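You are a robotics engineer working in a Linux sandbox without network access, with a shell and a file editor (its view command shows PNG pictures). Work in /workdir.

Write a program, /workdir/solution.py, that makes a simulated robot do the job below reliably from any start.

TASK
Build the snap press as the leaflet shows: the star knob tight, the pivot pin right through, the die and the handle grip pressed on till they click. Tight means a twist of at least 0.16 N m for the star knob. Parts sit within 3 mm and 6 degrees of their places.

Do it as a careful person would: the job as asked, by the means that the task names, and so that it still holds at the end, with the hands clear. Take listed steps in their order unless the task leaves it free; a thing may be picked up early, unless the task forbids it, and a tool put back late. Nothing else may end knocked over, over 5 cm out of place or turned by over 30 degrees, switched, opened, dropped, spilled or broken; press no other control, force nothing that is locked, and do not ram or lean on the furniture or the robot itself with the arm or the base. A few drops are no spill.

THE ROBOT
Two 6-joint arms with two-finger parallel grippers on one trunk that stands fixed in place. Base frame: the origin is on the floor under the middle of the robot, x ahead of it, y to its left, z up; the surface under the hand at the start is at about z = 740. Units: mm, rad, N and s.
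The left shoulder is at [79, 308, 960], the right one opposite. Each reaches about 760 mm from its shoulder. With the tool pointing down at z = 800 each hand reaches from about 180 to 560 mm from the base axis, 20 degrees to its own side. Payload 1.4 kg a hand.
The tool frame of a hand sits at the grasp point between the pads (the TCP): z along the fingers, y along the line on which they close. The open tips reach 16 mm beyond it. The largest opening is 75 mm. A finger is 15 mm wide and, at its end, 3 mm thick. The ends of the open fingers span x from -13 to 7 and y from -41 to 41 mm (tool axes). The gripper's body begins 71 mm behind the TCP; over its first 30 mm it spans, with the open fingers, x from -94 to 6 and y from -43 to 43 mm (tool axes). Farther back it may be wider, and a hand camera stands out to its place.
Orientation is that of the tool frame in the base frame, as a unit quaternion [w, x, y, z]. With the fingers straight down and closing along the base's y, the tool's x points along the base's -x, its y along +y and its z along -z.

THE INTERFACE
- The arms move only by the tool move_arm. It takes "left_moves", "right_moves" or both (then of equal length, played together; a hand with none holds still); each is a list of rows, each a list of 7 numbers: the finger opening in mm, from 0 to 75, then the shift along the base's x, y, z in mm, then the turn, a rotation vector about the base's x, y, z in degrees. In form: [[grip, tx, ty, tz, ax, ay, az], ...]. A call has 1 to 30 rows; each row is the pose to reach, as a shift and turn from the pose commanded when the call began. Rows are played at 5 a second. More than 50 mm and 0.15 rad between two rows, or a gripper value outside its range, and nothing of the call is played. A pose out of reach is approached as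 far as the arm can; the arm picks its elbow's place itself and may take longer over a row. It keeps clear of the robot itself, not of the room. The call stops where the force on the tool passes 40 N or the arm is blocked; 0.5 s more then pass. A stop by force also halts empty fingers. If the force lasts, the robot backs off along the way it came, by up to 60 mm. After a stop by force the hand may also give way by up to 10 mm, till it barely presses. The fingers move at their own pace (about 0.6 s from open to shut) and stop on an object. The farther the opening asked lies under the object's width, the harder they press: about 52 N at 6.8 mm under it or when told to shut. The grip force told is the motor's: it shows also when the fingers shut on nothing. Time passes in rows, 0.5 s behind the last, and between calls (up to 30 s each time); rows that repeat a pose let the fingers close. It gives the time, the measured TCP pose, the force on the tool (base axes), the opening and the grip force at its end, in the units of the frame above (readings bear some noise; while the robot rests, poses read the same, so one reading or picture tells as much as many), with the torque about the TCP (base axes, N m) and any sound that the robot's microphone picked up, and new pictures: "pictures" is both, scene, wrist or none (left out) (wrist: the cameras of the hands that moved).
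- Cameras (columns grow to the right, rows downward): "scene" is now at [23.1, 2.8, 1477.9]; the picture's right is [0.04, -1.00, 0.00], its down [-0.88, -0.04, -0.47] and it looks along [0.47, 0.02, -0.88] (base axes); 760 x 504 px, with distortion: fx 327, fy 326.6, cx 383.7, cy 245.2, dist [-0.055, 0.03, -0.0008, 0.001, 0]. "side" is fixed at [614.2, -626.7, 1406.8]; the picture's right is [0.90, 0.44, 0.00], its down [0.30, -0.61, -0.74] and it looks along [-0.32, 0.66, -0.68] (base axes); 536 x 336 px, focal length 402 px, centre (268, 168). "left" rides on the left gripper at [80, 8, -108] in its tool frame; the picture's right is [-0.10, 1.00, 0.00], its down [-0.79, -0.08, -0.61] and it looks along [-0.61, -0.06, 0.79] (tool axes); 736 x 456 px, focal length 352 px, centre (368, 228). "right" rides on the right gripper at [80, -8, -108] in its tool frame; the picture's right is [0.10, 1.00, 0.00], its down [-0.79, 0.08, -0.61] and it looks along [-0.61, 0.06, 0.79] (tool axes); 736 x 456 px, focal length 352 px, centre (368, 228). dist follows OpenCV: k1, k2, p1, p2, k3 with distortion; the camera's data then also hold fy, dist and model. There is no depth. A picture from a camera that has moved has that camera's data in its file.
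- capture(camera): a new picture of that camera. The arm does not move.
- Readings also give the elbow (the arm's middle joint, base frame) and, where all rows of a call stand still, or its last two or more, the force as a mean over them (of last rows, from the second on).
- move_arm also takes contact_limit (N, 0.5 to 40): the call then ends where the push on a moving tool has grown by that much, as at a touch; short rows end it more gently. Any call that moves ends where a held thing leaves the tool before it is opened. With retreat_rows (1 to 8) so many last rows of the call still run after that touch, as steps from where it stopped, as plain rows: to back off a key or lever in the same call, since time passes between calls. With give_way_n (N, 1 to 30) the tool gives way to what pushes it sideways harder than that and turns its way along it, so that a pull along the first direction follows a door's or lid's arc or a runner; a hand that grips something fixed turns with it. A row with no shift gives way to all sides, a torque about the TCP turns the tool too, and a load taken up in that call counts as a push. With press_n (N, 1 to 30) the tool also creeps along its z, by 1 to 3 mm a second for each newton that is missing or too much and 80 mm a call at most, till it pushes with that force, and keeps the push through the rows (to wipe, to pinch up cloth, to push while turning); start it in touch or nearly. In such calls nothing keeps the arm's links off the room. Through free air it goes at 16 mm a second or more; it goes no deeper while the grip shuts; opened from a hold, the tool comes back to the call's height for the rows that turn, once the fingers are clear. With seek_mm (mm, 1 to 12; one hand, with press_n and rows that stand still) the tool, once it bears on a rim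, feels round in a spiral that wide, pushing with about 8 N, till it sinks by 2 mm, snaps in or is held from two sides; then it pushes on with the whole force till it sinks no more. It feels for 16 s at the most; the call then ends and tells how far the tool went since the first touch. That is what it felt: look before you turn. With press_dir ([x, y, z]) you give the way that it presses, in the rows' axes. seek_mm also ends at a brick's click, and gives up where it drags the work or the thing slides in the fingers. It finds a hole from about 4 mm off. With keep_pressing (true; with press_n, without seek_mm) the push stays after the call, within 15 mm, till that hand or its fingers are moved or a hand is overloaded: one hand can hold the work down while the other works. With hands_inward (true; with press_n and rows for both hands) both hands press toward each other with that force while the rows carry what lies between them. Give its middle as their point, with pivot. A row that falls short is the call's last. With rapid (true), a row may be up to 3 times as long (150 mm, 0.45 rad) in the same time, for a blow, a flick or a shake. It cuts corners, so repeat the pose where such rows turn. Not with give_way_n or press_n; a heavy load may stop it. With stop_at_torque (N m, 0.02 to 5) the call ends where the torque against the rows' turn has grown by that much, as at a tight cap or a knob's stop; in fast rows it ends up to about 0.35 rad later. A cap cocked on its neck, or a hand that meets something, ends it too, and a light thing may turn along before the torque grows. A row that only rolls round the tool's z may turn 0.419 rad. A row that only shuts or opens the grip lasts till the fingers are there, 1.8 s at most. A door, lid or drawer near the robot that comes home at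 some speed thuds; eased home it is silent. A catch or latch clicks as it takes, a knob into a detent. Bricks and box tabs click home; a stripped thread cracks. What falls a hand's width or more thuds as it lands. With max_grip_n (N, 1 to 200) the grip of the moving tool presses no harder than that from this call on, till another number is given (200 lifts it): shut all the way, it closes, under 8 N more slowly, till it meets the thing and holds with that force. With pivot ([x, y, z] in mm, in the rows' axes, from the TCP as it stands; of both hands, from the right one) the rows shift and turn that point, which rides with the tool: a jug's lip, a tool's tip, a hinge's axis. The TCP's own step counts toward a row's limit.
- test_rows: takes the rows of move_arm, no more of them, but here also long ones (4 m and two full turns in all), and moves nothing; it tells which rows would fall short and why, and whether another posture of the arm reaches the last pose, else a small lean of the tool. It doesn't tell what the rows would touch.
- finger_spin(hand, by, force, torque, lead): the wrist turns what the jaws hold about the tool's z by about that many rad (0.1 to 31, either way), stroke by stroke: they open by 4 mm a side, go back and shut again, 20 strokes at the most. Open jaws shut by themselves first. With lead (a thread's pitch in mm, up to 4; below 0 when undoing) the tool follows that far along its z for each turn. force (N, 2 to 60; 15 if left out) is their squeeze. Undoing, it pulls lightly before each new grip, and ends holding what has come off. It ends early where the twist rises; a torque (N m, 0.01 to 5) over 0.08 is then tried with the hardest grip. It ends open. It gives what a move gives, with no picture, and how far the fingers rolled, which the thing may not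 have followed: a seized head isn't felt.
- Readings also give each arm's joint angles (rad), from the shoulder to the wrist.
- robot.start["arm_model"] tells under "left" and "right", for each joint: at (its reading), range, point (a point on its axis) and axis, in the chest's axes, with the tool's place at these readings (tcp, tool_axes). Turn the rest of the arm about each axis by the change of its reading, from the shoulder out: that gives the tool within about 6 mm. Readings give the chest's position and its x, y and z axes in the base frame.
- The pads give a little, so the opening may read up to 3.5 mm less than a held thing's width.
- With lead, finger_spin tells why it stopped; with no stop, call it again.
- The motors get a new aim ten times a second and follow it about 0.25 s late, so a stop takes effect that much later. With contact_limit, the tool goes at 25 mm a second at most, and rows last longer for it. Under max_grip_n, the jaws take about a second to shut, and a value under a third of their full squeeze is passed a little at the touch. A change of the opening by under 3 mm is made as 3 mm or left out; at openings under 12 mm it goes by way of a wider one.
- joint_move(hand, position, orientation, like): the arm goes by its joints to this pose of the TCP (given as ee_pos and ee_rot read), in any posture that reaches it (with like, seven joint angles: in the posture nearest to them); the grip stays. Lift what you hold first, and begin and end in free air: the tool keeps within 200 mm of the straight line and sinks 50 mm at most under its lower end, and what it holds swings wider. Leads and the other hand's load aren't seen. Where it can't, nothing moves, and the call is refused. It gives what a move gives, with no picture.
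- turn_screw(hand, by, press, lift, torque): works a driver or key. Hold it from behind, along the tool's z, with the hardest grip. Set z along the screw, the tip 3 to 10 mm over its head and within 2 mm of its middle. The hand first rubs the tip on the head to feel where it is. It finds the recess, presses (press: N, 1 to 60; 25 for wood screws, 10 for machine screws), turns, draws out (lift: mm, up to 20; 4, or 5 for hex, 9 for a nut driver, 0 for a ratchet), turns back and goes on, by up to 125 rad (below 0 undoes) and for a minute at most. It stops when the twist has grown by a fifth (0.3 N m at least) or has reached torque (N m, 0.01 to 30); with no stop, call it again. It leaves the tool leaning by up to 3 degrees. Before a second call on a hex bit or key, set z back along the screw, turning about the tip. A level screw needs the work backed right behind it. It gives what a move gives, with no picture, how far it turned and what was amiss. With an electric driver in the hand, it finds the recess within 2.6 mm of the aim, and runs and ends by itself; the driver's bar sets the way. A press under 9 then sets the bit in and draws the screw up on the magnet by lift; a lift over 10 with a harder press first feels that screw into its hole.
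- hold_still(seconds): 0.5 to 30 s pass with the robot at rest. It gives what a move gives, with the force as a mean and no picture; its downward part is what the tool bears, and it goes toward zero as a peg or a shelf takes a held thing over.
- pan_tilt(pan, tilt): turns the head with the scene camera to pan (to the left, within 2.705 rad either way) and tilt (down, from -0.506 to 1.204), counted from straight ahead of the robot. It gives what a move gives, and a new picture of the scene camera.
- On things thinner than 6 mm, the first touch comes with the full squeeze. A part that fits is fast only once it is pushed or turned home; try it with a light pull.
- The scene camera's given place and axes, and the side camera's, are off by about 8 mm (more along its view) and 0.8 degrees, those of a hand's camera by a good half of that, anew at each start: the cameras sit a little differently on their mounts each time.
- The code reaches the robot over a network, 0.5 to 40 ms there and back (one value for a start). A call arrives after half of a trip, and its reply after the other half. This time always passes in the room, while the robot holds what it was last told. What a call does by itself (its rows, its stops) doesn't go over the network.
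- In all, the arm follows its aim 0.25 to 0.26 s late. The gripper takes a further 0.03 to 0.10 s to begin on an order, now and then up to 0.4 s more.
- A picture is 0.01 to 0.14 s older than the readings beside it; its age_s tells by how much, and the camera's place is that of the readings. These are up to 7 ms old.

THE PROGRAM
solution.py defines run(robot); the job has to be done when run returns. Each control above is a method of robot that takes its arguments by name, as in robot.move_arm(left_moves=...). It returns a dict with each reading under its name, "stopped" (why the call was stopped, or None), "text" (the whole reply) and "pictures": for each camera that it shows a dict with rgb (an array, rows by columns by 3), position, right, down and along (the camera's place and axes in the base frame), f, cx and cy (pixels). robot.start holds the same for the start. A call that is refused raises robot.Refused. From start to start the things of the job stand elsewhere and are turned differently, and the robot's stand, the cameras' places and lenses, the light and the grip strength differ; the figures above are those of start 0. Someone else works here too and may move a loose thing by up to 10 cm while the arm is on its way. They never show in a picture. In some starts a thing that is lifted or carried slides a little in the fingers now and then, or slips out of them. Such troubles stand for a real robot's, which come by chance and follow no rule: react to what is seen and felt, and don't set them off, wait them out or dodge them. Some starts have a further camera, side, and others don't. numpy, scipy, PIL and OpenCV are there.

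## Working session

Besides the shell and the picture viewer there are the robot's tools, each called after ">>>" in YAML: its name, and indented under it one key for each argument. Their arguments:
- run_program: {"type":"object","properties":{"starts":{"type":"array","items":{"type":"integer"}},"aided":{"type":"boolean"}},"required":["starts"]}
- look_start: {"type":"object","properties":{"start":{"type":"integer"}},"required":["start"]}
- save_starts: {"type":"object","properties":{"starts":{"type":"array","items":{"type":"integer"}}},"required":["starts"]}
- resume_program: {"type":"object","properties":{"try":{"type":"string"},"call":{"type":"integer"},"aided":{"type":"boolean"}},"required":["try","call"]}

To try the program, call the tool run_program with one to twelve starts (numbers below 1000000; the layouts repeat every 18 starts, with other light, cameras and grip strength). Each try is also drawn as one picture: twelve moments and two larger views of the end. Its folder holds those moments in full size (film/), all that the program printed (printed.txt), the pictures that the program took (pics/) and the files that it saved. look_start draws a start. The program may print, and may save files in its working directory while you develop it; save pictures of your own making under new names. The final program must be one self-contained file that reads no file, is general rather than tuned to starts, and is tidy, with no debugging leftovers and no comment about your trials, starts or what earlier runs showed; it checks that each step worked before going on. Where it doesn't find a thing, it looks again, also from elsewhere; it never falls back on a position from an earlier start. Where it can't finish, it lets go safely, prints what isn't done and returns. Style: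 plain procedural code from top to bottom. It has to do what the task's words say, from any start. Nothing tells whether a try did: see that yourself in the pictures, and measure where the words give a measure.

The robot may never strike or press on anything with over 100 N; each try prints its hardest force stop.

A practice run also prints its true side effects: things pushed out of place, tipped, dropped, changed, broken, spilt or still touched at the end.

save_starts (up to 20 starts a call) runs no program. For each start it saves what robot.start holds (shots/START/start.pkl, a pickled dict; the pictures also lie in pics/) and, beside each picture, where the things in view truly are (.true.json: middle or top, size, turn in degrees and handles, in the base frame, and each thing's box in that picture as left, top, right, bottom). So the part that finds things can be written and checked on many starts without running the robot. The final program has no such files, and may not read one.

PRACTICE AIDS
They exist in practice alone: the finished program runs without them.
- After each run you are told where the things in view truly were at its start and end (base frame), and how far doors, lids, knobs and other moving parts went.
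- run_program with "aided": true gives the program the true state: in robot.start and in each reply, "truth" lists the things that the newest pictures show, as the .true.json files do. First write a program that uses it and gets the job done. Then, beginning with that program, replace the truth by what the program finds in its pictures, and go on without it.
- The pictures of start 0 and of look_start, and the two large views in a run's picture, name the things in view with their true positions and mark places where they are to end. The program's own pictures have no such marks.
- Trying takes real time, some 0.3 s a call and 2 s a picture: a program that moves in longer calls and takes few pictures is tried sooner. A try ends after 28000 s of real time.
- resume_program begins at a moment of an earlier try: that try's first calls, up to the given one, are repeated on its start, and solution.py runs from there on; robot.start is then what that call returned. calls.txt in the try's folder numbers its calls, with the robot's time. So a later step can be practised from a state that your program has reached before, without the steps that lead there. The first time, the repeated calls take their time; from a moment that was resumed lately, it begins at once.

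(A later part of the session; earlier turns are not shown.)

```bash
cd /workdir; cat src/c_vision.py src/d_arm.py src/e_plan.py
```

```text
# ------------------------------------------------------------------ pictures

def paint_score(colours, paint):
    """How well colours suit a paint, from 0 to 1."""
    r, g, b = colours[..., 0], colours[..., 1], colours[..., 2]
    top = np.maximum(np.maximum(r, g), b) + 8
    if paint == 'green':
        return ramp((g - np.maximum(r, b * 1.04)) / top, .03, .13) * ramp((g - r) / top, .1, .25)
    if paint == 'red':
        return ramp((r - np.maximum(g, b)) / top, .3, .5) * ramp((g - b) / top, .2, .1)
    if paint == 'brass':
        return ramp((np.minimum(g, r) - b) / top, .25, .42) * ramp((r - g) / top, -.1, 0)
    if paint == 'wood':
        return ramp((r - b) / top, .1, .2) * ramp((r - g) / top, .3, .2)
    if paint == 'board':
        return ramp((b - r) / top, -.12, 0) * ramp((g - b) / top, .2, .1)
    if paint in ('steel', 'coil', 'black', 'finger', 'paper'):
        return ramp((top - 8 - np.minimum(np.minimum(r, g), b)) / (top + 15), .42, .25)
    return np.ones_like(r)


def project(view, X):
    """Pixels of points given in the camera's frame."""
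    return X[..., :2] / np.maximum(X[..., 2:], 1e-3) * view['f'] + view['centre']


def in_picture(view, X, border=4):
    uv = project(view, X)
    return (X[..., 2] > 25) & np.all((uv > border) & (uv < np.array(view['rgb'].shape[1::-1]) - 1 - border), -1)


def ray_entry(solid_, eye, rays):
    """At what multiple of their length rays enter a solid; infinite where they miss it."""
    entry = np.full(len(rays), np.inf)
    middle = solid_['middle'] - eye
    near = np.nonzero(middle @ middle - (rays @ middle) ** 2 / np.sum(rays * rays, 1) < solid_['radius'] ** 2)[0]
    if len(near):
        planes = solid_['planes']
        slope = rays[near] @ planes[:, :3].T + 1e-12
        t = -(planes[:, :3] @ eye + planes[:, 3]) / slope
        first, last = np.where(slope < 0, t, -np.inf).max(1), np.where(slope > 0, t, np.inf).min(1)
        entry[near] = np.where((first < last) & (last > 0), first, np.inf)
    return entry


def outline(view, model, T, others=(), spacing=4.):
    """Points on the visible edges of a model at pose T in the camera's frame, with their normals."""
    V, ends, kind = model['V'], model['ends'], model['kind']
    facing = np.einsum('ekj,ej->ek', model['normals'], unit(inv(T)[:3, 3] - V[ends[:, 0]]))
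    rim = (facing[:, 0] * facing[:, 1] < 0) & (kind != DRAWN)
    shown = rim | (kind == CREASE) & (facing.min(1) > .12) | (kind == DRAWN) & (facing[:, 0] > .2)
    shown = np.nonzero(shown & (model['paint'] != PAINTS.index('none')))[0]
    A, B = apply(T, V[ends[shown, 0]]), apply(T, V[ends[shown, 1]])
    length = norm(np.cross(B - A, unit(A + B))) * view['f'] / np.maximum((A[:, 2] + B[:, 2]) / 2, 60)
    run_up = np.cumsum(length)
    stations = np.arange(spacing / 2, length.sum(), spacing)
    k = np.minimum(np.searchsorted(run_up, stations), len(length) - 1)
    X = B[k] - (B - A)[k] * ((run_up[k] - stations) / length[k])[:, None]
    inside = in_picture(view, X)
    edge, along, X = shown[k][inside], (B - A)[k][inside], X[inside]

    def flat(direction):
        return (direction - X * direction[:, 2:] / X[:, 2:])[:, :2]
    normal = unit(flat(along))[:, ::-1] * [1, -1]
    outward = np.where(kind[edge, None] == DRAWN, model['normals'][edge, 1], model['normals'][edge].sum(1))
    normal *= np.where(np.sum(normal * flat(outward @ T[:3, :3].T), 1) < 0, -1, 1)[:, None]

    # One ray just inside each edge tells if it is hidden, one just outside what lies behind it.
    n, aside = len(X), np.c_[normal, np.zeros(len(X))] * X[:, 2:] / view['f']
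    rays = np.vstack([X - .3 * aside, X + 1.5 * aside])
    clear = 1 - .8 / norm(X) - .004 * (kind[edge] == DRAWN)
    seen, behind, depth = np.ones(n, bool), np.zeros(n, int), np.full(n, np.inf)
    for j, (other, place) in enumerate([(model, T)] + list(others)):
        eye, local = inv(place)[:3, 3], rays @ place[:3, :3]
        for number, solid_ in enumerate(other['solids']):
            entry = ray_entry(solid_, eye, local)
            if j == 0:
                entry[np.tile(model['owner'][edge] == number, 2)] = np.inf
            seen &= (entry[:n] > clear) & (entry[n:] > .96)
            behind[entry[n:] < depth] = solid_['paint']
            depth = np.minimum(depth, entry[n:])
    paint = model['paint'][edge]
    faint = (kind[edge] != DRAWN) & (~rim[edge] | (behind == paint))
    seen &= ~(faint & rim[edge] & (depth < 1.012))
    points = dict(X=apply(inv(T), X), uv=project(view, X), normal=normal, paint=paint, faint=faint, edge=edge)
    return {key: value[seen] for key, value in points.items()}


def edge_gate(paint, inner, outer):
    """How well the colours on the two sides of an edge suit a thing of this paint."""
    within, beyond = paint_score(inner, paint), paint_score(outer, paint)
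    darker = ramp((outer.mean(-1) - inner.mean(-1)) / (outer.mean(-1) + 10), -.05, .25)
    if paint in ('green', 'red', 'brass', 'board', 'wood', 'paper'):
        return within * (1 - .9 * beyond)
    if paint in ('black', 'finger'):
        return within * np.maximum(.3 + .7 * darker, 1 - beyond)
    return darker if paint == 'hole' else within


def find_edges(view, points, reach):
    """The best edges along each point's normal: their offsets in pixels, and their weights."""
    s, normal = np.arange(-reach - 4, reach + 4.01, .5), points['normal']
    image, colour = view['rgb'].astype(np.float32), 0
    for k in (-1, 0, 1):
        P = (points['uv'] + k * normal[:, ::-1] * [-1, 1])[:, None] + normal[:, None] * s[:, None]
        colour = colour + cv2.remap(image, P.astype(np.float32), None, cv2.INTER_LINEAR, borderMode=cv2.BORDER_REPLICATE) / 3
    change = colour[:, 3:] - colour[:, :-3]
    grey = change.mean(2)
    slope = np.sqrt(grey ** 2 + 3 * np.mean((change - grey[..., None]) ** 2, 2))
    s, colour = (s[3:] + s[:-3]) / 2, (colour[:, 1:-2] + colour[:, 2:-1]) / 2
    before, peak, after = slope[:, 4:-6], slope[:, 5:-5], slope[:, 6:-4]
    offset = s[5:-5] + .25 * np.clip((after - before) / np.maximum(2 * peak - before - after, 1e-6), -1, 1)
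    inner, outer = colour[:, :-10], colour[:, 10:]
    contrast = peak / (12 + .12 * np.maximum(inner.mean(2), outer.mean(2)))
    weight = contrast ** 2 / (contrast ** 2 + .25) * ((peak >= before) & (peak > after))
    weight *= ramp(peak / (cv2.dilate(slope, np.ones((1, 13), np.uint8))[:, 5:-5] + 1e-3), .1, .6)
    for paint in np.unique(points['paint']):
        i, name = points['paint'] == paint, PAINTS[paint]
        weight[i] *= np.where(points['faint'][i, None], .4 * paint_score(inner[i], name) * paint_score(outer[i], name),
                              .03 + .97 * edge_gate(name, inner[i], outer[i]))
    best = np.argsort(-weight, 1)[:, :5]
    return np.take_along_axis(offset, best, 1), np.take_along_axis(weight, best, 1)


def pull(view, points, edges, T, blur):
    """How the edges found pull on a model at pose T: normal equations for a step, and their support."""
    X, (offset, weight) = apply(T, points['X']), edges
    moved = np.sum((project(view, X) - points['uv']) * points['normal'], 1)
    near = weight * np.exp(-.5 * ((offset - moved[:, None]) / blur) ** 2)
    total = near.sum(1)
    miss = (near * offset).sum(1) / np.maximum(total, 1e-9) - moved
    trust = total / (total + .25) / (blur ** 2 + 1)
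    by_shift = np.c_[points['normal'], -np.sum(points['normal'] * X[:, :2], 1) / X[:, 2]] * view['f'] / X[:, 2:]
    by_shift = by_shift @ T[:3, :3]
    J = np.c_[by_shift, np.cross(points['X'], by_shift)]
    return J.T @ (J * trust[:, None]), J.T @ (trust * miss), near.max(1)[~points['faint']]


WIDE = ((20, (10, 7, 5)), (10, (4, 3, 2)), (5, (2, 1.2, 1)))
NEAR = ((8, (4, 3, 2)), (5, (2, 1.2, 1)))
FINE = ((4, (1.5, 1)),)


def shot(view, camera, slack, others=()):
    """A picture for fitting: its camera's pose, that pose's covariance, and what else stands in it."""
    return dict(view=view, look=inv(camera), slack=slack, others=[(m, inv(camera) @ T) for m, T in others])


def fit(model, T, doubt, shots, rounds=NEAR, prior=None):
    """Lays a model onto the edges in several pictures, from pose T.

    The pose is known beforehand as prior, with covariance doubt. Gives the pose, its covariance,
    the share of its outline that lies on edges, and what each picture says by itself.
    """
    prior, known = T if prior is None else prior, np.linalg.inv(doubt)
    each = [dict(shot=s, T=s['look'] @ T, H=np.zeros((6, 6)), g=np.zeros(6), support=np.zeros(0)) for s in shots]
    H = known
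    for reach, blurs in rounds:
        live = []
        for e in each:
            e['points'] = outline(e['shot']['view'], model, e['T'], e['shot']['others'])
            if len(e['points']['X']) >= 6:
                e['edges'] = find_edges(e['shot']['view'], e['points'], reach)
                live.append(e)
        for blur in np.repeat(blurs, 3):
            H, g = known, -known @ gap(prior, T)
            for e in live:
                e['H'], e['g'], e['support'] = pull(e['shot']['view'], e['points'], e['edges'], e['T'], blur)
                e['g'] = e['g'] + e['H'] @ gap(e['shot']['look'] @ T, e['T'])
                carry = adjoint(inv(e['T']))
                e['slack'] = carry @ e['shot']['slack'] @ carry.T
                e['share'] = np.linalg.inv(np.eye(6) + e['H'] @ e['slack'])
                H, g = H + e['share'] @ e['H'], g + e['share'] @ e['g']
            move = np.linalg.solve(H, g)
            T = T @ step(move)
            for e in live:
                e['g'] = e['g'] - e['H'] @ move
                e['T'] = e['shot']['look'] @ T @ step(e['slack'] @ e['share'] @ e['g'])
    support = np.concatenate([e['support'] for e in each] + [np.zeros(0)])
    return dict(T=T, doubt=np.linalg.inv(H), score=support.sum() / (len(support) + 4), count=len(support), each=each)


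# ------------------------------------------------------------------ the arms' geometry

SIDE = {'left': 1, 'right': -1}
OTHER = {'left': 'right', 'right': 'left'}
DOWN = ry(180)
LINKS = [(2, shift(0, 0, 0)), (1, shift(20, 0, 0)), (1, shift(0, 0, 264)),
         (1, shift(245, 0, 60)), (0, shift(0, 0, -74)), (2, shift(0, 0, 0))]
UPPER, FORE, CROOK = 264, math.hypot(245, 60), math.atan2(245, 60)
FLANGE = shift(-44, 0, -166.3) @ DOWN
LOW = np.array([-2.5, -1.536, -1.536, -3.107, -1.536, -2.059])
HIGH = np.array([2.5, 2.059, 1.483, -.035, 1.536, 2.059])
STRETCHED = -1.      # with a straighter elbow, the joints' friction reads as a great force
MIDDLE = np.array([0, .3, .1, -.6, 0, 0])
MASSES = [(1, (0, 0, 132), 1.2), (2, (122, 0, 30), .9), (3, (0, 0, 0), .4), (4, (0, 0, 0), .35),
          (6, (-44, 0, -90), .7)]

# What is calibrated for each arm, and how far off each figure may be at first.
FOOT, TOOL, OFFSET, SCALE, SAG, SLACK = (slice(k, k + 6) for k in range(0, 36, 6))
DOUBT = np.r_[[20] * 3, [.02] * 3, [6] * 3, [.015] * 3, [.045] * 6, [.008] * 6,
              [1e-5, .002, .004, .005, .005, 1e-5], [.0015] * 6]
USUAL = np.zeros(36)
USUAL[SAG] = 0, .001, .004, .005, .005, 0


def chain(q):
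    """Frames of the six links and the tool, seen from the arm's foot."""
    q = np.asarray(q, float)
    T, frames = np.eye(4), []
    for k, (axis, link) in enumerate(LINKS):
        T = T @ link @ spin(axis, q[..., k])
        frames.append(T)
    return np.stack(frames + [T @ FLANGE], -3)


def unchain(T):
    """Joint angles for tool poses seen from the arm's foot; the elbow comes out straight where they are too far."""
    wrist = (T @ inv(FLANGE))[..., :3, 3]
    yaw = np.arctan2(wrist[..., 1], wrist[..., 0])
    M = spin(2, -yaw) @ T @ DOWN
    pitch = np.arctan2(M[..., 0, 2], M[..., 2, 2])
    x = np.hypot(wrist[..., 0], wrist[..., 1]) + 74 * np.sin(pitch) - 20
    z = wrist[..., 2] + 74 * np.cos(pitch)
    span = np.hypot(x, z)
    bend = np.arccos(np.clip((span ** 2 - UPPER ** 2 - FORE ** 2) / (2 * UPPER * FORE), -1, 1))
    shoulder = np.arctan2(x, z) - np.arctan2(FORE * np.sin(bend), UPPER + FORE * np.cos(bend))
    elbow = bend - CROOK
    return np.stack([yaw, shoulder, elbow, pitch - shoulder - elbow,
                     -np.arcsin(np.clip(M[..., 1, 2], -1, 1)), np.arctan2(M[..., 1, 0], M[..., 1, 1])], -1)


def joint_room(arm, q):
    """How far true joint angles are from the joints' ends, and from a stretched elbow."""
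    read = q - arm['model'][OFFSET]
    ends = np.min([q - LOW, HIGH - q, read - LOW, HIGH - read], (0, -1))
    return np.minimum(ends, read[..., 2] - STRETCHED)


def screws(frames):
    """How the tool shifts and turns for each joint's turn: six columns in the frames' axes."""
    axes = np.array([frames[k, :3, axis] for k, (axis, _) in enumerate(LINKS)])
    return np.c_[np.cross(axes, frames[6, :3, 3] - frames[:6, :3, 3]), axes].T


def weight_torques(q, load):
    """The torques in N m with which the arm's weight, and a load (its place in the tool and its mass), pull on the joints."""
    frames = chain(q)
    axes = screws(frames)[3:].T
    torque = np.zeros(6)
    for link, centre, mass in MASSES + [(6, load[:3], load[3])]:
        lever = apply(frames[link], centre) - frames[:6, :3, 3]
        torque += (np.arange(6) <= link) * np.sum(np.cross(lever, -UP * mass * .00981) * axes, 1)
    return torque


def error_terms(q, way, load):
    """What each joint's offset, scale, sag and slack are multiplied by."""
    return np.array([np.ones(6), q - MIDDLE, weight_torques(q, load), way])


def joint_error(arm, q, way=np.zeros(6), load=NO_LOAD):
    """How far the joints truly stand from their readings q."""
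    return np.sum(arm['model'][OFFSET.start:].reshape(4, 6) * error_terms(q, way, load), 0)


def foot(arm):
    return state['site'] @ arm['foot'] @ step(arm['model'][FOOT])


def frames_at(arm, q):
    """Link and tool frames in the work frame, for true joint angles."""
    frames = foot(arm) @ chain(q)
    frames[..., 6, :, :] = frames[..., 6, :, :] @ step(arm['model'][TOOL])
    return frames


def tool_at(arm, q):
    return frames_at(arm, q)[..., 6, :, :]


def joints_for(arm, T):
    """True joint angles for tool poses in the work frame, and their room to the limits."""
    q = unchain(inv(foot(arm)) @ T @ inv(step(arm['model'][TOOL])))
    return q, joint_room(arm, q)


def read_joints(reply, hand):
    """A hand's joint readings in the convention of chain(), sharpened by its position reading."""
    s, r = SIDE[hand], reply[hand + '_joint angles']
    q = np.array([-s * r[0], r[1], r[3] - math.pi / 2, r[4] - math.pi / 2, s * (r[5] - math.pi / 2), s * r[6]])
    frames = shift(60, 300 * s, 960) @ chain(q)
    J = screws(frames)[:3]
    miss = reply[hand + '_ee_pos'] - frames[6, :3, 3]
    return q + J.T @ np.linalg.solve(J @ J.T + np.eye(3) * 300 ** 2, miss)


# ------------------------------------------------------------------ keeping clear

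def block(x0, x1, y0, y1, z0, z1):
    return build(solid(slab(x0, x1, y0, y1, z0, z1), 'none'))


def finger_balls():
    """Balls that fill the finger on the +y side, for a closed hand."""
    balls = []
    for z in (13.2, 8, 2, -5, -13, -23, -35, -48, -70):
        front, back, outer = (np.interp(-z, -FINGER[:, 0], FINGER[:, k]) for k in (1, 2, 3))
        r = max(outer / 2, 1.6)
        count = min(4, int((front - back) / 7) + 2)
        balls += [(x, r, z, r) for x in np.linspace(back + r, front + 1 - r, count)]
    return np.array(balls)


FINGER_BALLS = finger_balls()
HAND_BALLS = np.array([(x, y, -80, 17) for x in (-81, -56, -31, -7) for y in (-34, -11, 11, 34)]
                      + [(-44, 0, z, 34) for z in (-110, -135, -160)] + [(-85, 0, -105, 22)]
                      + [(x, 0, -128, 11) for x in (0, 20, 40, 60)] + [(87, 0, -118, 26)], float)
LINK_BALLS = {3: [(0, 0, 0, 46), (0, 0, -74, 40), (62, 0, -70, 44)],
              2: [(x, 0, 60, 46) for x in (0, 60, 120, 180)],
              1: [(0, 0, z, 50) for z in (264, 210, 140, 70, 0)]}
STAND = block(-300, 100, -300, 300, -130, -65)
POLE = block(-90, 30, -50, 50, 890, 1600)
FAR = 40.


def balls_at(arm, q, opening, held=None):
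    """Centres and radii of the balls that stand for an arm, for rows of joint angles (and of openings)."""
    frames = frames_at(arm, np.atleast_2d(q))
    groups = [(6, FINGER_BALLS), (6, FINGER_BALLS * [1, -1, 1, 1]), (6, HAND_BALLS)]
    if held:
        skin = apply(held['T'], MODELS[held['name']]['skin'])
        groups.append((6, np.c_[skin, np.zeros(len(skin))]))
    groups += [(link, np.array(balls, float)) for link, balls in LINK_BALLS.items()]
    centres = [placed(frames[:, link], balls[:, :3]) for link, balls in groups]
    apart = frames[:, None, 6, :3, 1] * np.reshape(opening, (-1, 1, 1)) / 2
    centres[:2] = centres[0] + apart, centres[1] - apart
    return np.concatenate(centres, 1), np.concatenate([balls[:, 3] for _, balls in groups])


def distance_to(world, points, radii=0.):
    """How far balls are from the nearest solid of the world, up to FAR."""
    flat, radii = points.reshape(-1, 3), np.broadcast_to(radii, points.shape[:-1]).ravel()
    best, reach = np.full(len(flat), FAR), radii + FAR
    for model, T in world:
        corners = apply(T, model['V'])
        low, high = corners.min(0), corners.max(0)
        near = np.nonzero(flat[:, 2] < high[2] + reach)[0]
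        for k in (1, 0):
            near = near[np.abs(flat[near, k] - (low[k] + high[k]) / 2) < (high[k] - low[k]) / 2 + reach[near]]
        local = apply(inv(T), flat[near])
        for solid_ in model['solids']:
            corner = solid_['corner']
            x, y, z = (np.abs(local - solid_['middle'])[:, solid_['order']] - solid_['half'] + [corner, corner, 0]).T
            side = np.hypot(np.maximum(x, 0), np.maximum(y, 0)) + np.minimum(np.maximum(x, y), 0) - corner
            away = np.hypot(np.maximum(side, 0), np.maximum(z, 0)) + np.minimum(np.maximum(side, z), 0)
            best[near] = np.minimum(best[near], away - radii[near])
    return best.reshape(points.shape[:-1])


def surroundings(*without):
    """Everything that an arm must not touch, as models with their poses; a lost part counts where it was last seen."""
    things = [(MODELS[name], T) for name, T in {**state['last_seen'], **state['things']}.items() if name not in without]
    robot = [(STAND, foot(arm)) for arm in state['arms'].values()] + [(POLE, state['site'])]
    return things + robot + list(state['fixtures'].values())


def clearance(arm, q, world, opening=None, held=None, alone=False, beside=None):
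    """The least gap between an arm and the world, itself and (unless alone) the other arm."""
    centres, radii = balls_at(arm, q, arm['opening'] if opening is None else opening, held)
    least = distance_to(world, centres[:, :-3], radii[:-3]).min(1)
    hand = np.nonzero(radii > 10)[0][:-sum(map(len, LINK_BALLS.values()))]
    pairs = [(hand, centres[:, -3:], radii[-3:] - 15)]
    if not alone:
        other = partner_of(arm)
        theirs, sizes = balls_at(other, other['q'] if beside is None else beside, other['width'])
        near = (sizes > 4) & (norm(theirs[0, :, None] - centres[:, -11]).min(1) < 400)
        pairs.append((np.nonzero(radii > 4)[0], theirs[:, near], sizes[near] + 15))
    for mine, theirs, sizes in pairs:
        if len(sizes):
            a = centres[:, mine]
            square = np.sum(a * a, -1)[..., None] + np.sum(theirs ** 2, -1)[:, None] - 2 * a @ np.swapaxes(theirs, 1, 2)
            least = np.minimum(least, (np.sqrt(np.maximum(square, 0)) - radii[mine, None] - sizes).min((1, 2)))
    return least


LEVERAGE = np.array([600, 600, 450, 260, 190, 130])


def travel(a, b):
    """About how far any point of an arm goes between two sets of joint angles."""
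    return norm((a - b) * LEVERAGE)


def find_path(arm, goal, world, margin):
    """Joint angles that lead clear of everything from where the arm is to goal, or None."""
    ends = np.array([arm['q'], goal])
    centres, radii = balls_at(arm, ends, arm['opening'], arm['held'])
    touched = [distance_to([item], centres[:, :-3], radii[:-3]).min() < 1 for item in world]
    groups = [[item for item, t in zip(world, touched) if not t]] + [[item] for item, t in zip(world, touched) if t]

    def gaps(q):
        """The gaps to the world: first to most of it, then to each thing that is touched at an end of the way."""
        return np.array([clearance(arm, q, group, held=arm['held'], alone=k > 0) for k, group in enumerate(groups)])
    end_gaps = gaps(ends).T[..., None]

    def free(a, b):
        q = np.linspace(a, b, int(travel(a, b) / 12) + 2)
        wanted = np.min([g - 1.5 + .12 * travel(q, e) for e, g in zip(ends, end_gaps)], 0)
        return np.all(gaps(q) >= np.minimum(wanted, margin))
    if free(*ends):
        return list(ends)
    nodes = [ends]
    for T in tool_at(arm, ends):
        inward = unit((foot(arm)[:3, 3] - T[:3, 3]) * [1, 1, 0])
        q, room = joints_for(arm, np.array([pose(None, UP * up + inward * back) @ T for up, back in
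                                            zip(*grid([30, 70, 120, 180, 240], [0, 40, 100]))]))
        nodes.append(q[room > .02])
    nodes.append(np.linspace(*ends, 7)[rng.integers(0, 7, 90)] + rng.normal(0, .3, (90, 6)) - [0, .25, 0, 0, 0, 0])
    nodes.append(np.linspace(*ends, 3)[rng.integers(0, 3, 20)] * [1, 0, 0, 0, 0, 1] + [0, -.1, -.1, -.3, 0, 0])
    extra = np.vstack(nodes[1:])
    extra = extra[joint_room(arm, extra) > .03]
    nodes = np.vstack([ends, extra[gaps(extra).min(0) > margin]])
    length = travel(nodes[:, None], nodes) + 60
    tried = set()
    for _ in range(150):
        cost, before = dijkstra(length, indices=0, return_predecessors=True)
        if cost[1] > 1e5:
            break
        route = [1]
        while route[0]:
            route.insert(0, before[route[0]])
        for a, b in zip(route, route[1:]):
            if (a, b) not in tried and not free(nodes[a], nodes[b]):
                length[a, b] = length[b, a] = 1e6
                break
            tried.add((a, b))
        else:
            return list(nodes[route])
    return None
```

```bash
cd /workdir; cat src/f_move.py src/g_calib.py
```

```text
# ------------------------------------------------------------------ moving

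STIFFNESS = np.array([80, 80, 80, 10, 10, 10.])


class Setback(Exception):
    """Something did not go as planned; the step may be tried again."""


def partner_of(arm):
    return state['arms'][OTHER[arm['hand']]]


def take_readings(reply):
    """Notes where both arms are after a call, and whether something has clicked."""
    heard = ' '.join(line for line in reply.get('text', '').splitlines() if line.startswith('heard'))
    state['clicked'] = (state['clicked'] or 'snap' in heard or 'click' in heard) and 'pop' not in heard
    for hand, arm in state['arms'].items():
        read = read_joints(reply, hand)
        arm['way'] = np.clip(arm['way'] + (read - arm.get('read', read)) / .004, -1, 1)
        arm['read'], arm['width'] = read, float(reply[hand + '_grip_width'])
        arm['force'] = state['site'][:3, :3] @ reply[hand + '_contact_force']
        arm['moment'] = state['site'][:3, :3] @ reply[hand + '_moment']
        place_arm(arm)


def place_arm(arm):
    arm['q'] = arm['read'] + joint_error(arm, arm['read'], arm['way'], arm['load'])
    arm['T'] = tool_at(arm, arm['q'])
    if arm['held']:
        state['things'][arm['held']['name']] = arm['T'] @ arm['held']['T']


def droop(arm, q):
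    """How far the soft joints give under the weight of what the hand holds."""
    return (weight_torques(q, arm['load']) - weight_torques(q, NO_LOAD)) / STIFFNESS


def aim_for(arm, q):
    """What the joints have to be told, to stand truly at q."""
    return q - joint_error(arm, q - arm['model'][OFFSET], load=arm['load']) - droop(arm, q)


def rows_for(arm, aims, opening):
    start = arm['foot'] @ chain(arm['aim'])[6]
    return [np.r_[opening, T[:3, 3] - start[:3, 3], np.degrees(rotvec(T[:3, :3] @ start[:3, :3].T))].tolist()
            for T in arm['foot'] @ chain(aims)[:, 6]]


def rows_between(a, b, pace):
    """Joint angles from a to b, near enough to each other for one row each."""
    T = chain(np.linspace(a, b, 21))[:, 6]
    moved = norm(np.diff(T[:, :3, 3], axis=0)).max() * 20
    turned = norm(rotvec(T[1:, :3, :3] @ np.swapaxes(T[:-1, :3, :3], 1, 2))).max() * 20
    return list(np.linspace(a, b, int(max(moved / pace, turned / min(.14, pace / 150))) + 2)[1:])


def play(arm, aims, other_aim=None, pace=46, **options):
    """Commands joint readings, one after the other, while the other arm may go to an aim of its own."""
    other = partner_of(arm)
    aims = [row for a, b in zip([arm['aim']] + aims, aims) for row in rows_between(a, b, pace)]
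    for first in range(0, len(aims), 30):
        parts = [(arm, np.array(aims[first:first + 30]))]
        if other_aim is not None:
            parts.append((other, np.linspace(other['aim'], other_aim, len(parts[0][1]) + 1)[1:]))
        moves = {each['hand'] + '_moves': rows_for(each, part, each['opening']) for each, part in parts}
        reply = state['robot'].move_arm(**moves, **options)
        take_readings(reply)
        fell_short = reply['stopped'] or 'out of reach' in reply['text']
        for each, part in parts:
            each['aim'] = each['read'] if fell_short else part[-1]
        trace(arm, moves, reply)  #DBG
        if arm['held'] and arm['width'] < arm['held']['width'] - 6:
            name = arm['held']['name']
            arm.update(held=None, load=NO_LOAD)
            lose(name, fall=300)
            raise Setback('the %s has slipped from the fingers' % name)
        if fell_short:
            break
    return reply


def move_to(arm, q, margin=15, **options):
    """Takes an arm through free air to the true joint angles q."""
    world = surroundings(arm['held'] and arm['held']['name'])
    path = find_path(arm, q, world, margin) or find_path(arm, q, world, margin / 2)
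    if path is None:
        raise Setback('no free way for the %s arm' % arm['hand'])
    corners, aims = [arm['aim']] + [aim_for(arm, q) for q in path[1:]], []
    for a, b in zip(corners, corners[1:]):
        rows = rows_between(a, b, 30 if arm['held'] else 42)
        aims += [(a + rows[0]) / 2] + rows[:-1] + [(b + ([a] + rows)[-2]) / 2, b]
    reply = play(arm, aims + aims[-1:], **options)
    if reply['stopped']:
        raise Setback('the %s arm was stopped: %s' % (arm['hand'], reply['stopped']))
    return reply


def commanded(arm):
    """The pose that the tool has been told to take."""
    q = arm['q']
    for _ in range(3):
        q = q + arm['aim'] - aim_for(arm, q)
    return tool_at(arm, q)


def follow(arm, poses, **options):
    """Commands the tool through poses, one row each."""
    q, room = joints_for(arm, np.array(poses))
    if room.min() < -.02:
        raise Setback('the %s arm does not reach far enough' % arm['hand'])
    return play(arm, [aim_for(arm, angles) for angles in q], **options)


def glide(arm, T, pace=10, **options):
    """Commands the tool along a straight line to pose T."""
    start = commanded(arm)
    way = gap(start, T)
    rows = int(max(norm(way[:3]) / pace, norm(way[3:]) / .1)) + 1
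    return follow(arm, [start @ step(way * k / rows) for k in range(1, rows + 1)], **options)


def settle(arm, T, within=1.):
    """Makes up for what the soft joints leave between the tool and pose T; gives up where it bears on something."""
    for _ in range(5):
        miss = gap(arm['T'], T)
        if norm(miss[:3]) < within and norm(miss[3:]) < within * .01:
            return
        stopped = glide(arm, commanded(arm) @ step(.8 * miss))['stopped']
        if stopped or norm(gap(arm['T'], commanded(arm))[:3]) > 13:
            note('bears', arm['hand'], six(gap(T, arm['T'])), arm['force'])  #DBG
            glide(arm, arm['T'])
            return


def approach(arm, T, within):
    """Takes the tool straight to pose T, and makes sure that nothing has held it up."""
    stopped = norm(gap(arm['T'], T)[:3]) > 4 and glide(arm, commanded(arm) @ inv(arm['T']) @ T)['stopped']
    if not stopped:
        settle(arm, T, within)
    if stopped or norm(gap(arm['T'], T)[:3]) > max(6, 3 * within):
        raise Setback('something is in the way of the %s hand' % arm['hand'])


def set_opening(arm, opening, **options):
    arm['opening'] = float(opening)
    return play(arm, [arm['aim']] * 2, **options)


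def attempt(action, *arguments):
    """Does a step and tells whether it worked."""
    try:
        action(*arguments)
        return True
    except (Setback, state['robot'].Refused) as setback:
        print('Setback:', setback)
        note('SETBACK', setback, keep('setback'))  #DBG
        return False


def restate(arm, reply):
    """Orders an arm to the pose that it reads: after a stop it is no longer known just what it has been told."""
    hand, read = arm['hand'], arm['read']
    note('restate', hand, travel(arm['aim'], read))  #DBG
    take_readings(state['robot'].joint_move(hand=hand, position=list(reply[hand + '_ee_pos']),
                                            orientation=list(reply[hand + '_ee_rot']), like=list(reply[hand + '_joint angles'])))
    arm['aim'] = read


def park(arm):
    """Takes an arm out of the way; if the other arm hems it in, that one goes first."""
    def withdraw(which):
        q = np.array([.75 * SIDE[which['hand']], -.2, .25, -.25, 0, 0])
        if travel(which['q'], q) > 60:
            reply = move_to(which, q)
            if travel(which['aim'], which['read']) > 15:
                attempt(restate, which, reply)
    if not attempt(withdraw, arm):
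        withdraw(partner_of(arm))
        withdraw(arm)


def park_both():
    for arm in state['arms'].values():
        park(arm)


def ready_fingers(arm, opening, **options):
    """Sets empty fingers to an opening; the arm is parked first if they would touch something where they are."""
    openings = np.linspace(arm['opening'], opening, 6)
    if opening != arm['opening'] and clearance(arm, [arm['q']] * 6, surroundings(), openings, alone=True).min() < 5:
        park(arm)
    set_opening(arm, opening, **options)


def pushing(arm, T, force, point):
    """What the joints have to be told, to push with a force at a point while the tool stands at pose T."""
    q = joints_for(arm, T)[0]
    frames = frames_at(arm, q)
    wrench = np.r_[force, np.cross(point - frames[6, :3, 3], force)] / 1000
    return aim_for(arm, q) + screws(frames).T @ wrench / STIFFNESS


def bear(arm, poses, force, point, **options):
    """Commands the tool through poses while it pushes with a force at a point."""
    return play(arm, [pushing(arm, T, force, point) for T in poses], pace=20, **options)


# ------------------------------------------------------------------ calibrating the arms on the press

POSTURE_SLACK = spread(.4, .1)
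RIGID = spread(.05, .02)


def nominal_mount(hand):
    s = SIDE[hand]
    along, right = unit([-.61, -.06 * s, .79]), np.array([-.0985 * s, .995, 0])
    right = unit(right - along * (along @ right))
    return pose(np.array([right, np.cross(along, right), along]).T, (80, 8 * s, -108))


def new_view(rgb, f, centre, **more):
    return dict(rgb=rgb, f=float(f), centre=np.array(centre, float) - .5, **more)


def arms_as_balls(*hands):
    return [balls_at(arm, arm['q'], arm['opening']) for arm in map(state['arms'].get, hands)]


def take_view(arm):
    """A picture of a hand's camera, with all that is needed to tell where it was taken."""
    picture, other = state['robot'].capture(camera=arm['hand'])['pictures'][arm['hand']], partner_of(arm)
    return new_view(picture['rgb'], picture['f'], (picture['cx'], picture['cy']), hand=arm['hand'],
                    read=arm['read'], way=arm['way'], load=arm['load'], width=min(arm['width'], 75),
                    arms=arms_as_balls(other['hand']), partner=(round(other['width']), other['T']))


def camera_of(view):
    """A view's camera pose by its arm's calibration, and how that pose depends on the calibration."""
    arm = state['arms'][view['hand']]
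    terms = error_terms(view['read'], view['way'], view['load'])
    frames = chain(view['read'] + np.sum(arm['model'][OFFSET.start:].reshape(4, 6) * terms, 0))
    eye = step(arm['model'][TOOL]) @ arm['mount']
    to_tool = adjoint(inv(eye)) @ adjoint(pose(frames[6, :3, :3].T))
    by_joint = to_tool @ screws(frames)
    J = np.hstack([adjoint(inv(frames[6] @ eye)), adjoint(inv(arm['mount']))] + [by_joint * row for row in terms])
    return foot(arm) @ frames[6] @ eye, J


def camera_doubt(view):
    J = camera_of(view)[1]
    return J @ state['arms'][view['hand']]['doubt'] @ J.T + POSTURE_SLACK


def fingers_in(view, camera):
    """The hand's own fingers as a thing that stands in its picture."""
    return fingers(round(view['width'])), camera @ inv(state['arms'][view['hand']]['mount'])


def world_shot(view, *without, slack=POSTURE_SLACK * 2, camera=None):
    """A view made ready for fitting a thing in the work frame."""
    others = [(MODELS[name], T) for name, T in state['things'].items() if name not in without]
    if 'hand' not in view:
        return shot(view, view['camera'], spread(2, .25), others)
    camera = camera_of(view)[0] if camera is None else camera
    width, T = view['partner']
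    return shot(view, camera, slack, others + [fingers_in(view, camera), (fingers(width), T)])


def find_mount(arm, views):
    """Finds where the camera sits on the hand from the fingers in its pictures."""
    nominal = nominal_mount(arm['hand'])
    carry = adjoint(nominal)
    doubt = carry @ spread(5, .4) @ carry.T
    shots = [shot(view, nominal, RIGID) for view in views]
    tries = [fit(fingers(75), shift(0, y, z), doubt, shots[:2], WIDE, np.eye(4)) for y in (-5, 0, 5) for z in (-5, 0, 5)]
    found = fit(fingers(75), max(tries, key=lambda t: t['score'])['T'], doubt, shots, NEAR, np.eye(4))
    note('mount', arm['hand'], found['score'], gap(nominal, inv(found['T']) @ nominal))  #DBG
    arm['mount'] = inv(found['T']) @ nominal


def sight_press(view):
    """Measures a view's camera pose on the press, and notes it for the calibration if it is sound."""
    picture, doubt = world_shot(view, 'base', 'board', slack=RIGID), camera_doubt(view)
    camera = inv(picture['look'])
    unsure = math.sqrt(np.trace(doubt[3:5, 3:5]) + np.trace(doubt[:2, :2]) / 250 ** 2)
    starts = [np.eye(4)]
    if unsure > .025:
        turns = grid(*[np.arange(-3, 4) * .055] * 2)
        starts = [camera @ step([0, 0, 0, a, b, 0]) @ picture['look']
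                  for a, b in zip(*turns) if math.hypot(a, b) < 2.5 * unsure]
    doubt = adjoint(camera) @ doubt @ adjoint(camera).T * 2
    rounds = WIDE if unsure > .008 else NEAR
    tries = [fit(MODELS['press'], T, doubt, [picture], rounds[:2], np.eye(4)) for T in starts]
    found = fit(MODELS['press'], max(tries, key=merit)['T'], doubt, [picture], FINE, np.eye(4))
    note('sight', view['hand'], round(unsure / DEG, 2), round(found['score'], 2), found['count'])  #DBG
    if found['score'] < .4 or found['count'] < (150 if unsure > .025 else 40):
        return False
    seen = found['each'][0]
    carry = adjoint(inv(seen['T']))
    H, g = carry.T @ seen['H'] @ carry, -carry.T @ seen['g']
    share = np.linalg.inv(np.eye(6) + H @ POSTURE_SLACK)
    view['sighting'] = inv(picture['look'] @ found['T']), share @ H, share @ g
    return True


def merit(found):
    return found['score'] * found['count'] ** .25


def calibrate(arm):
    """Fits an arm's errors to all its sightings of the press; those that disagree count less."""
    for turn in range(4):
        H = np.diag(DOUBT ** -2.)
        g = H @ (USUAL - arm['model'])
        for view in arm['sightings']:
            (camera, J), (seen, A, b) = camera_of(view), view['sighting']
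            b = b - A @ gap(seen, camera)
            view['misfit'] = b @ np.linalg.solve(A + np.linalg.inv(spread(50, 10)), b)
            weight = 1 / (1 + view['misfit'] / 25) if turn else 1
            H, g = H + weight * J.T @ A @ J, g + weight * J.T @ b
        arm['doubt'] = np.linalg.inv(H)
        arm['model'] = arm['model'] + arm['doubt'] @ g
    place_arm(arm)


def learn_from(view):
    """Improves the arm's calibration with a new view, if the press shows in it."""
    if sight_press(view):
        arm = state['arms'][view['hand']]
        arm['sightings'].append({key: view[key] for key in ('hand', 'read', 'way', 'load', 'sighting')})
        calibrate(arm)
    return view
```

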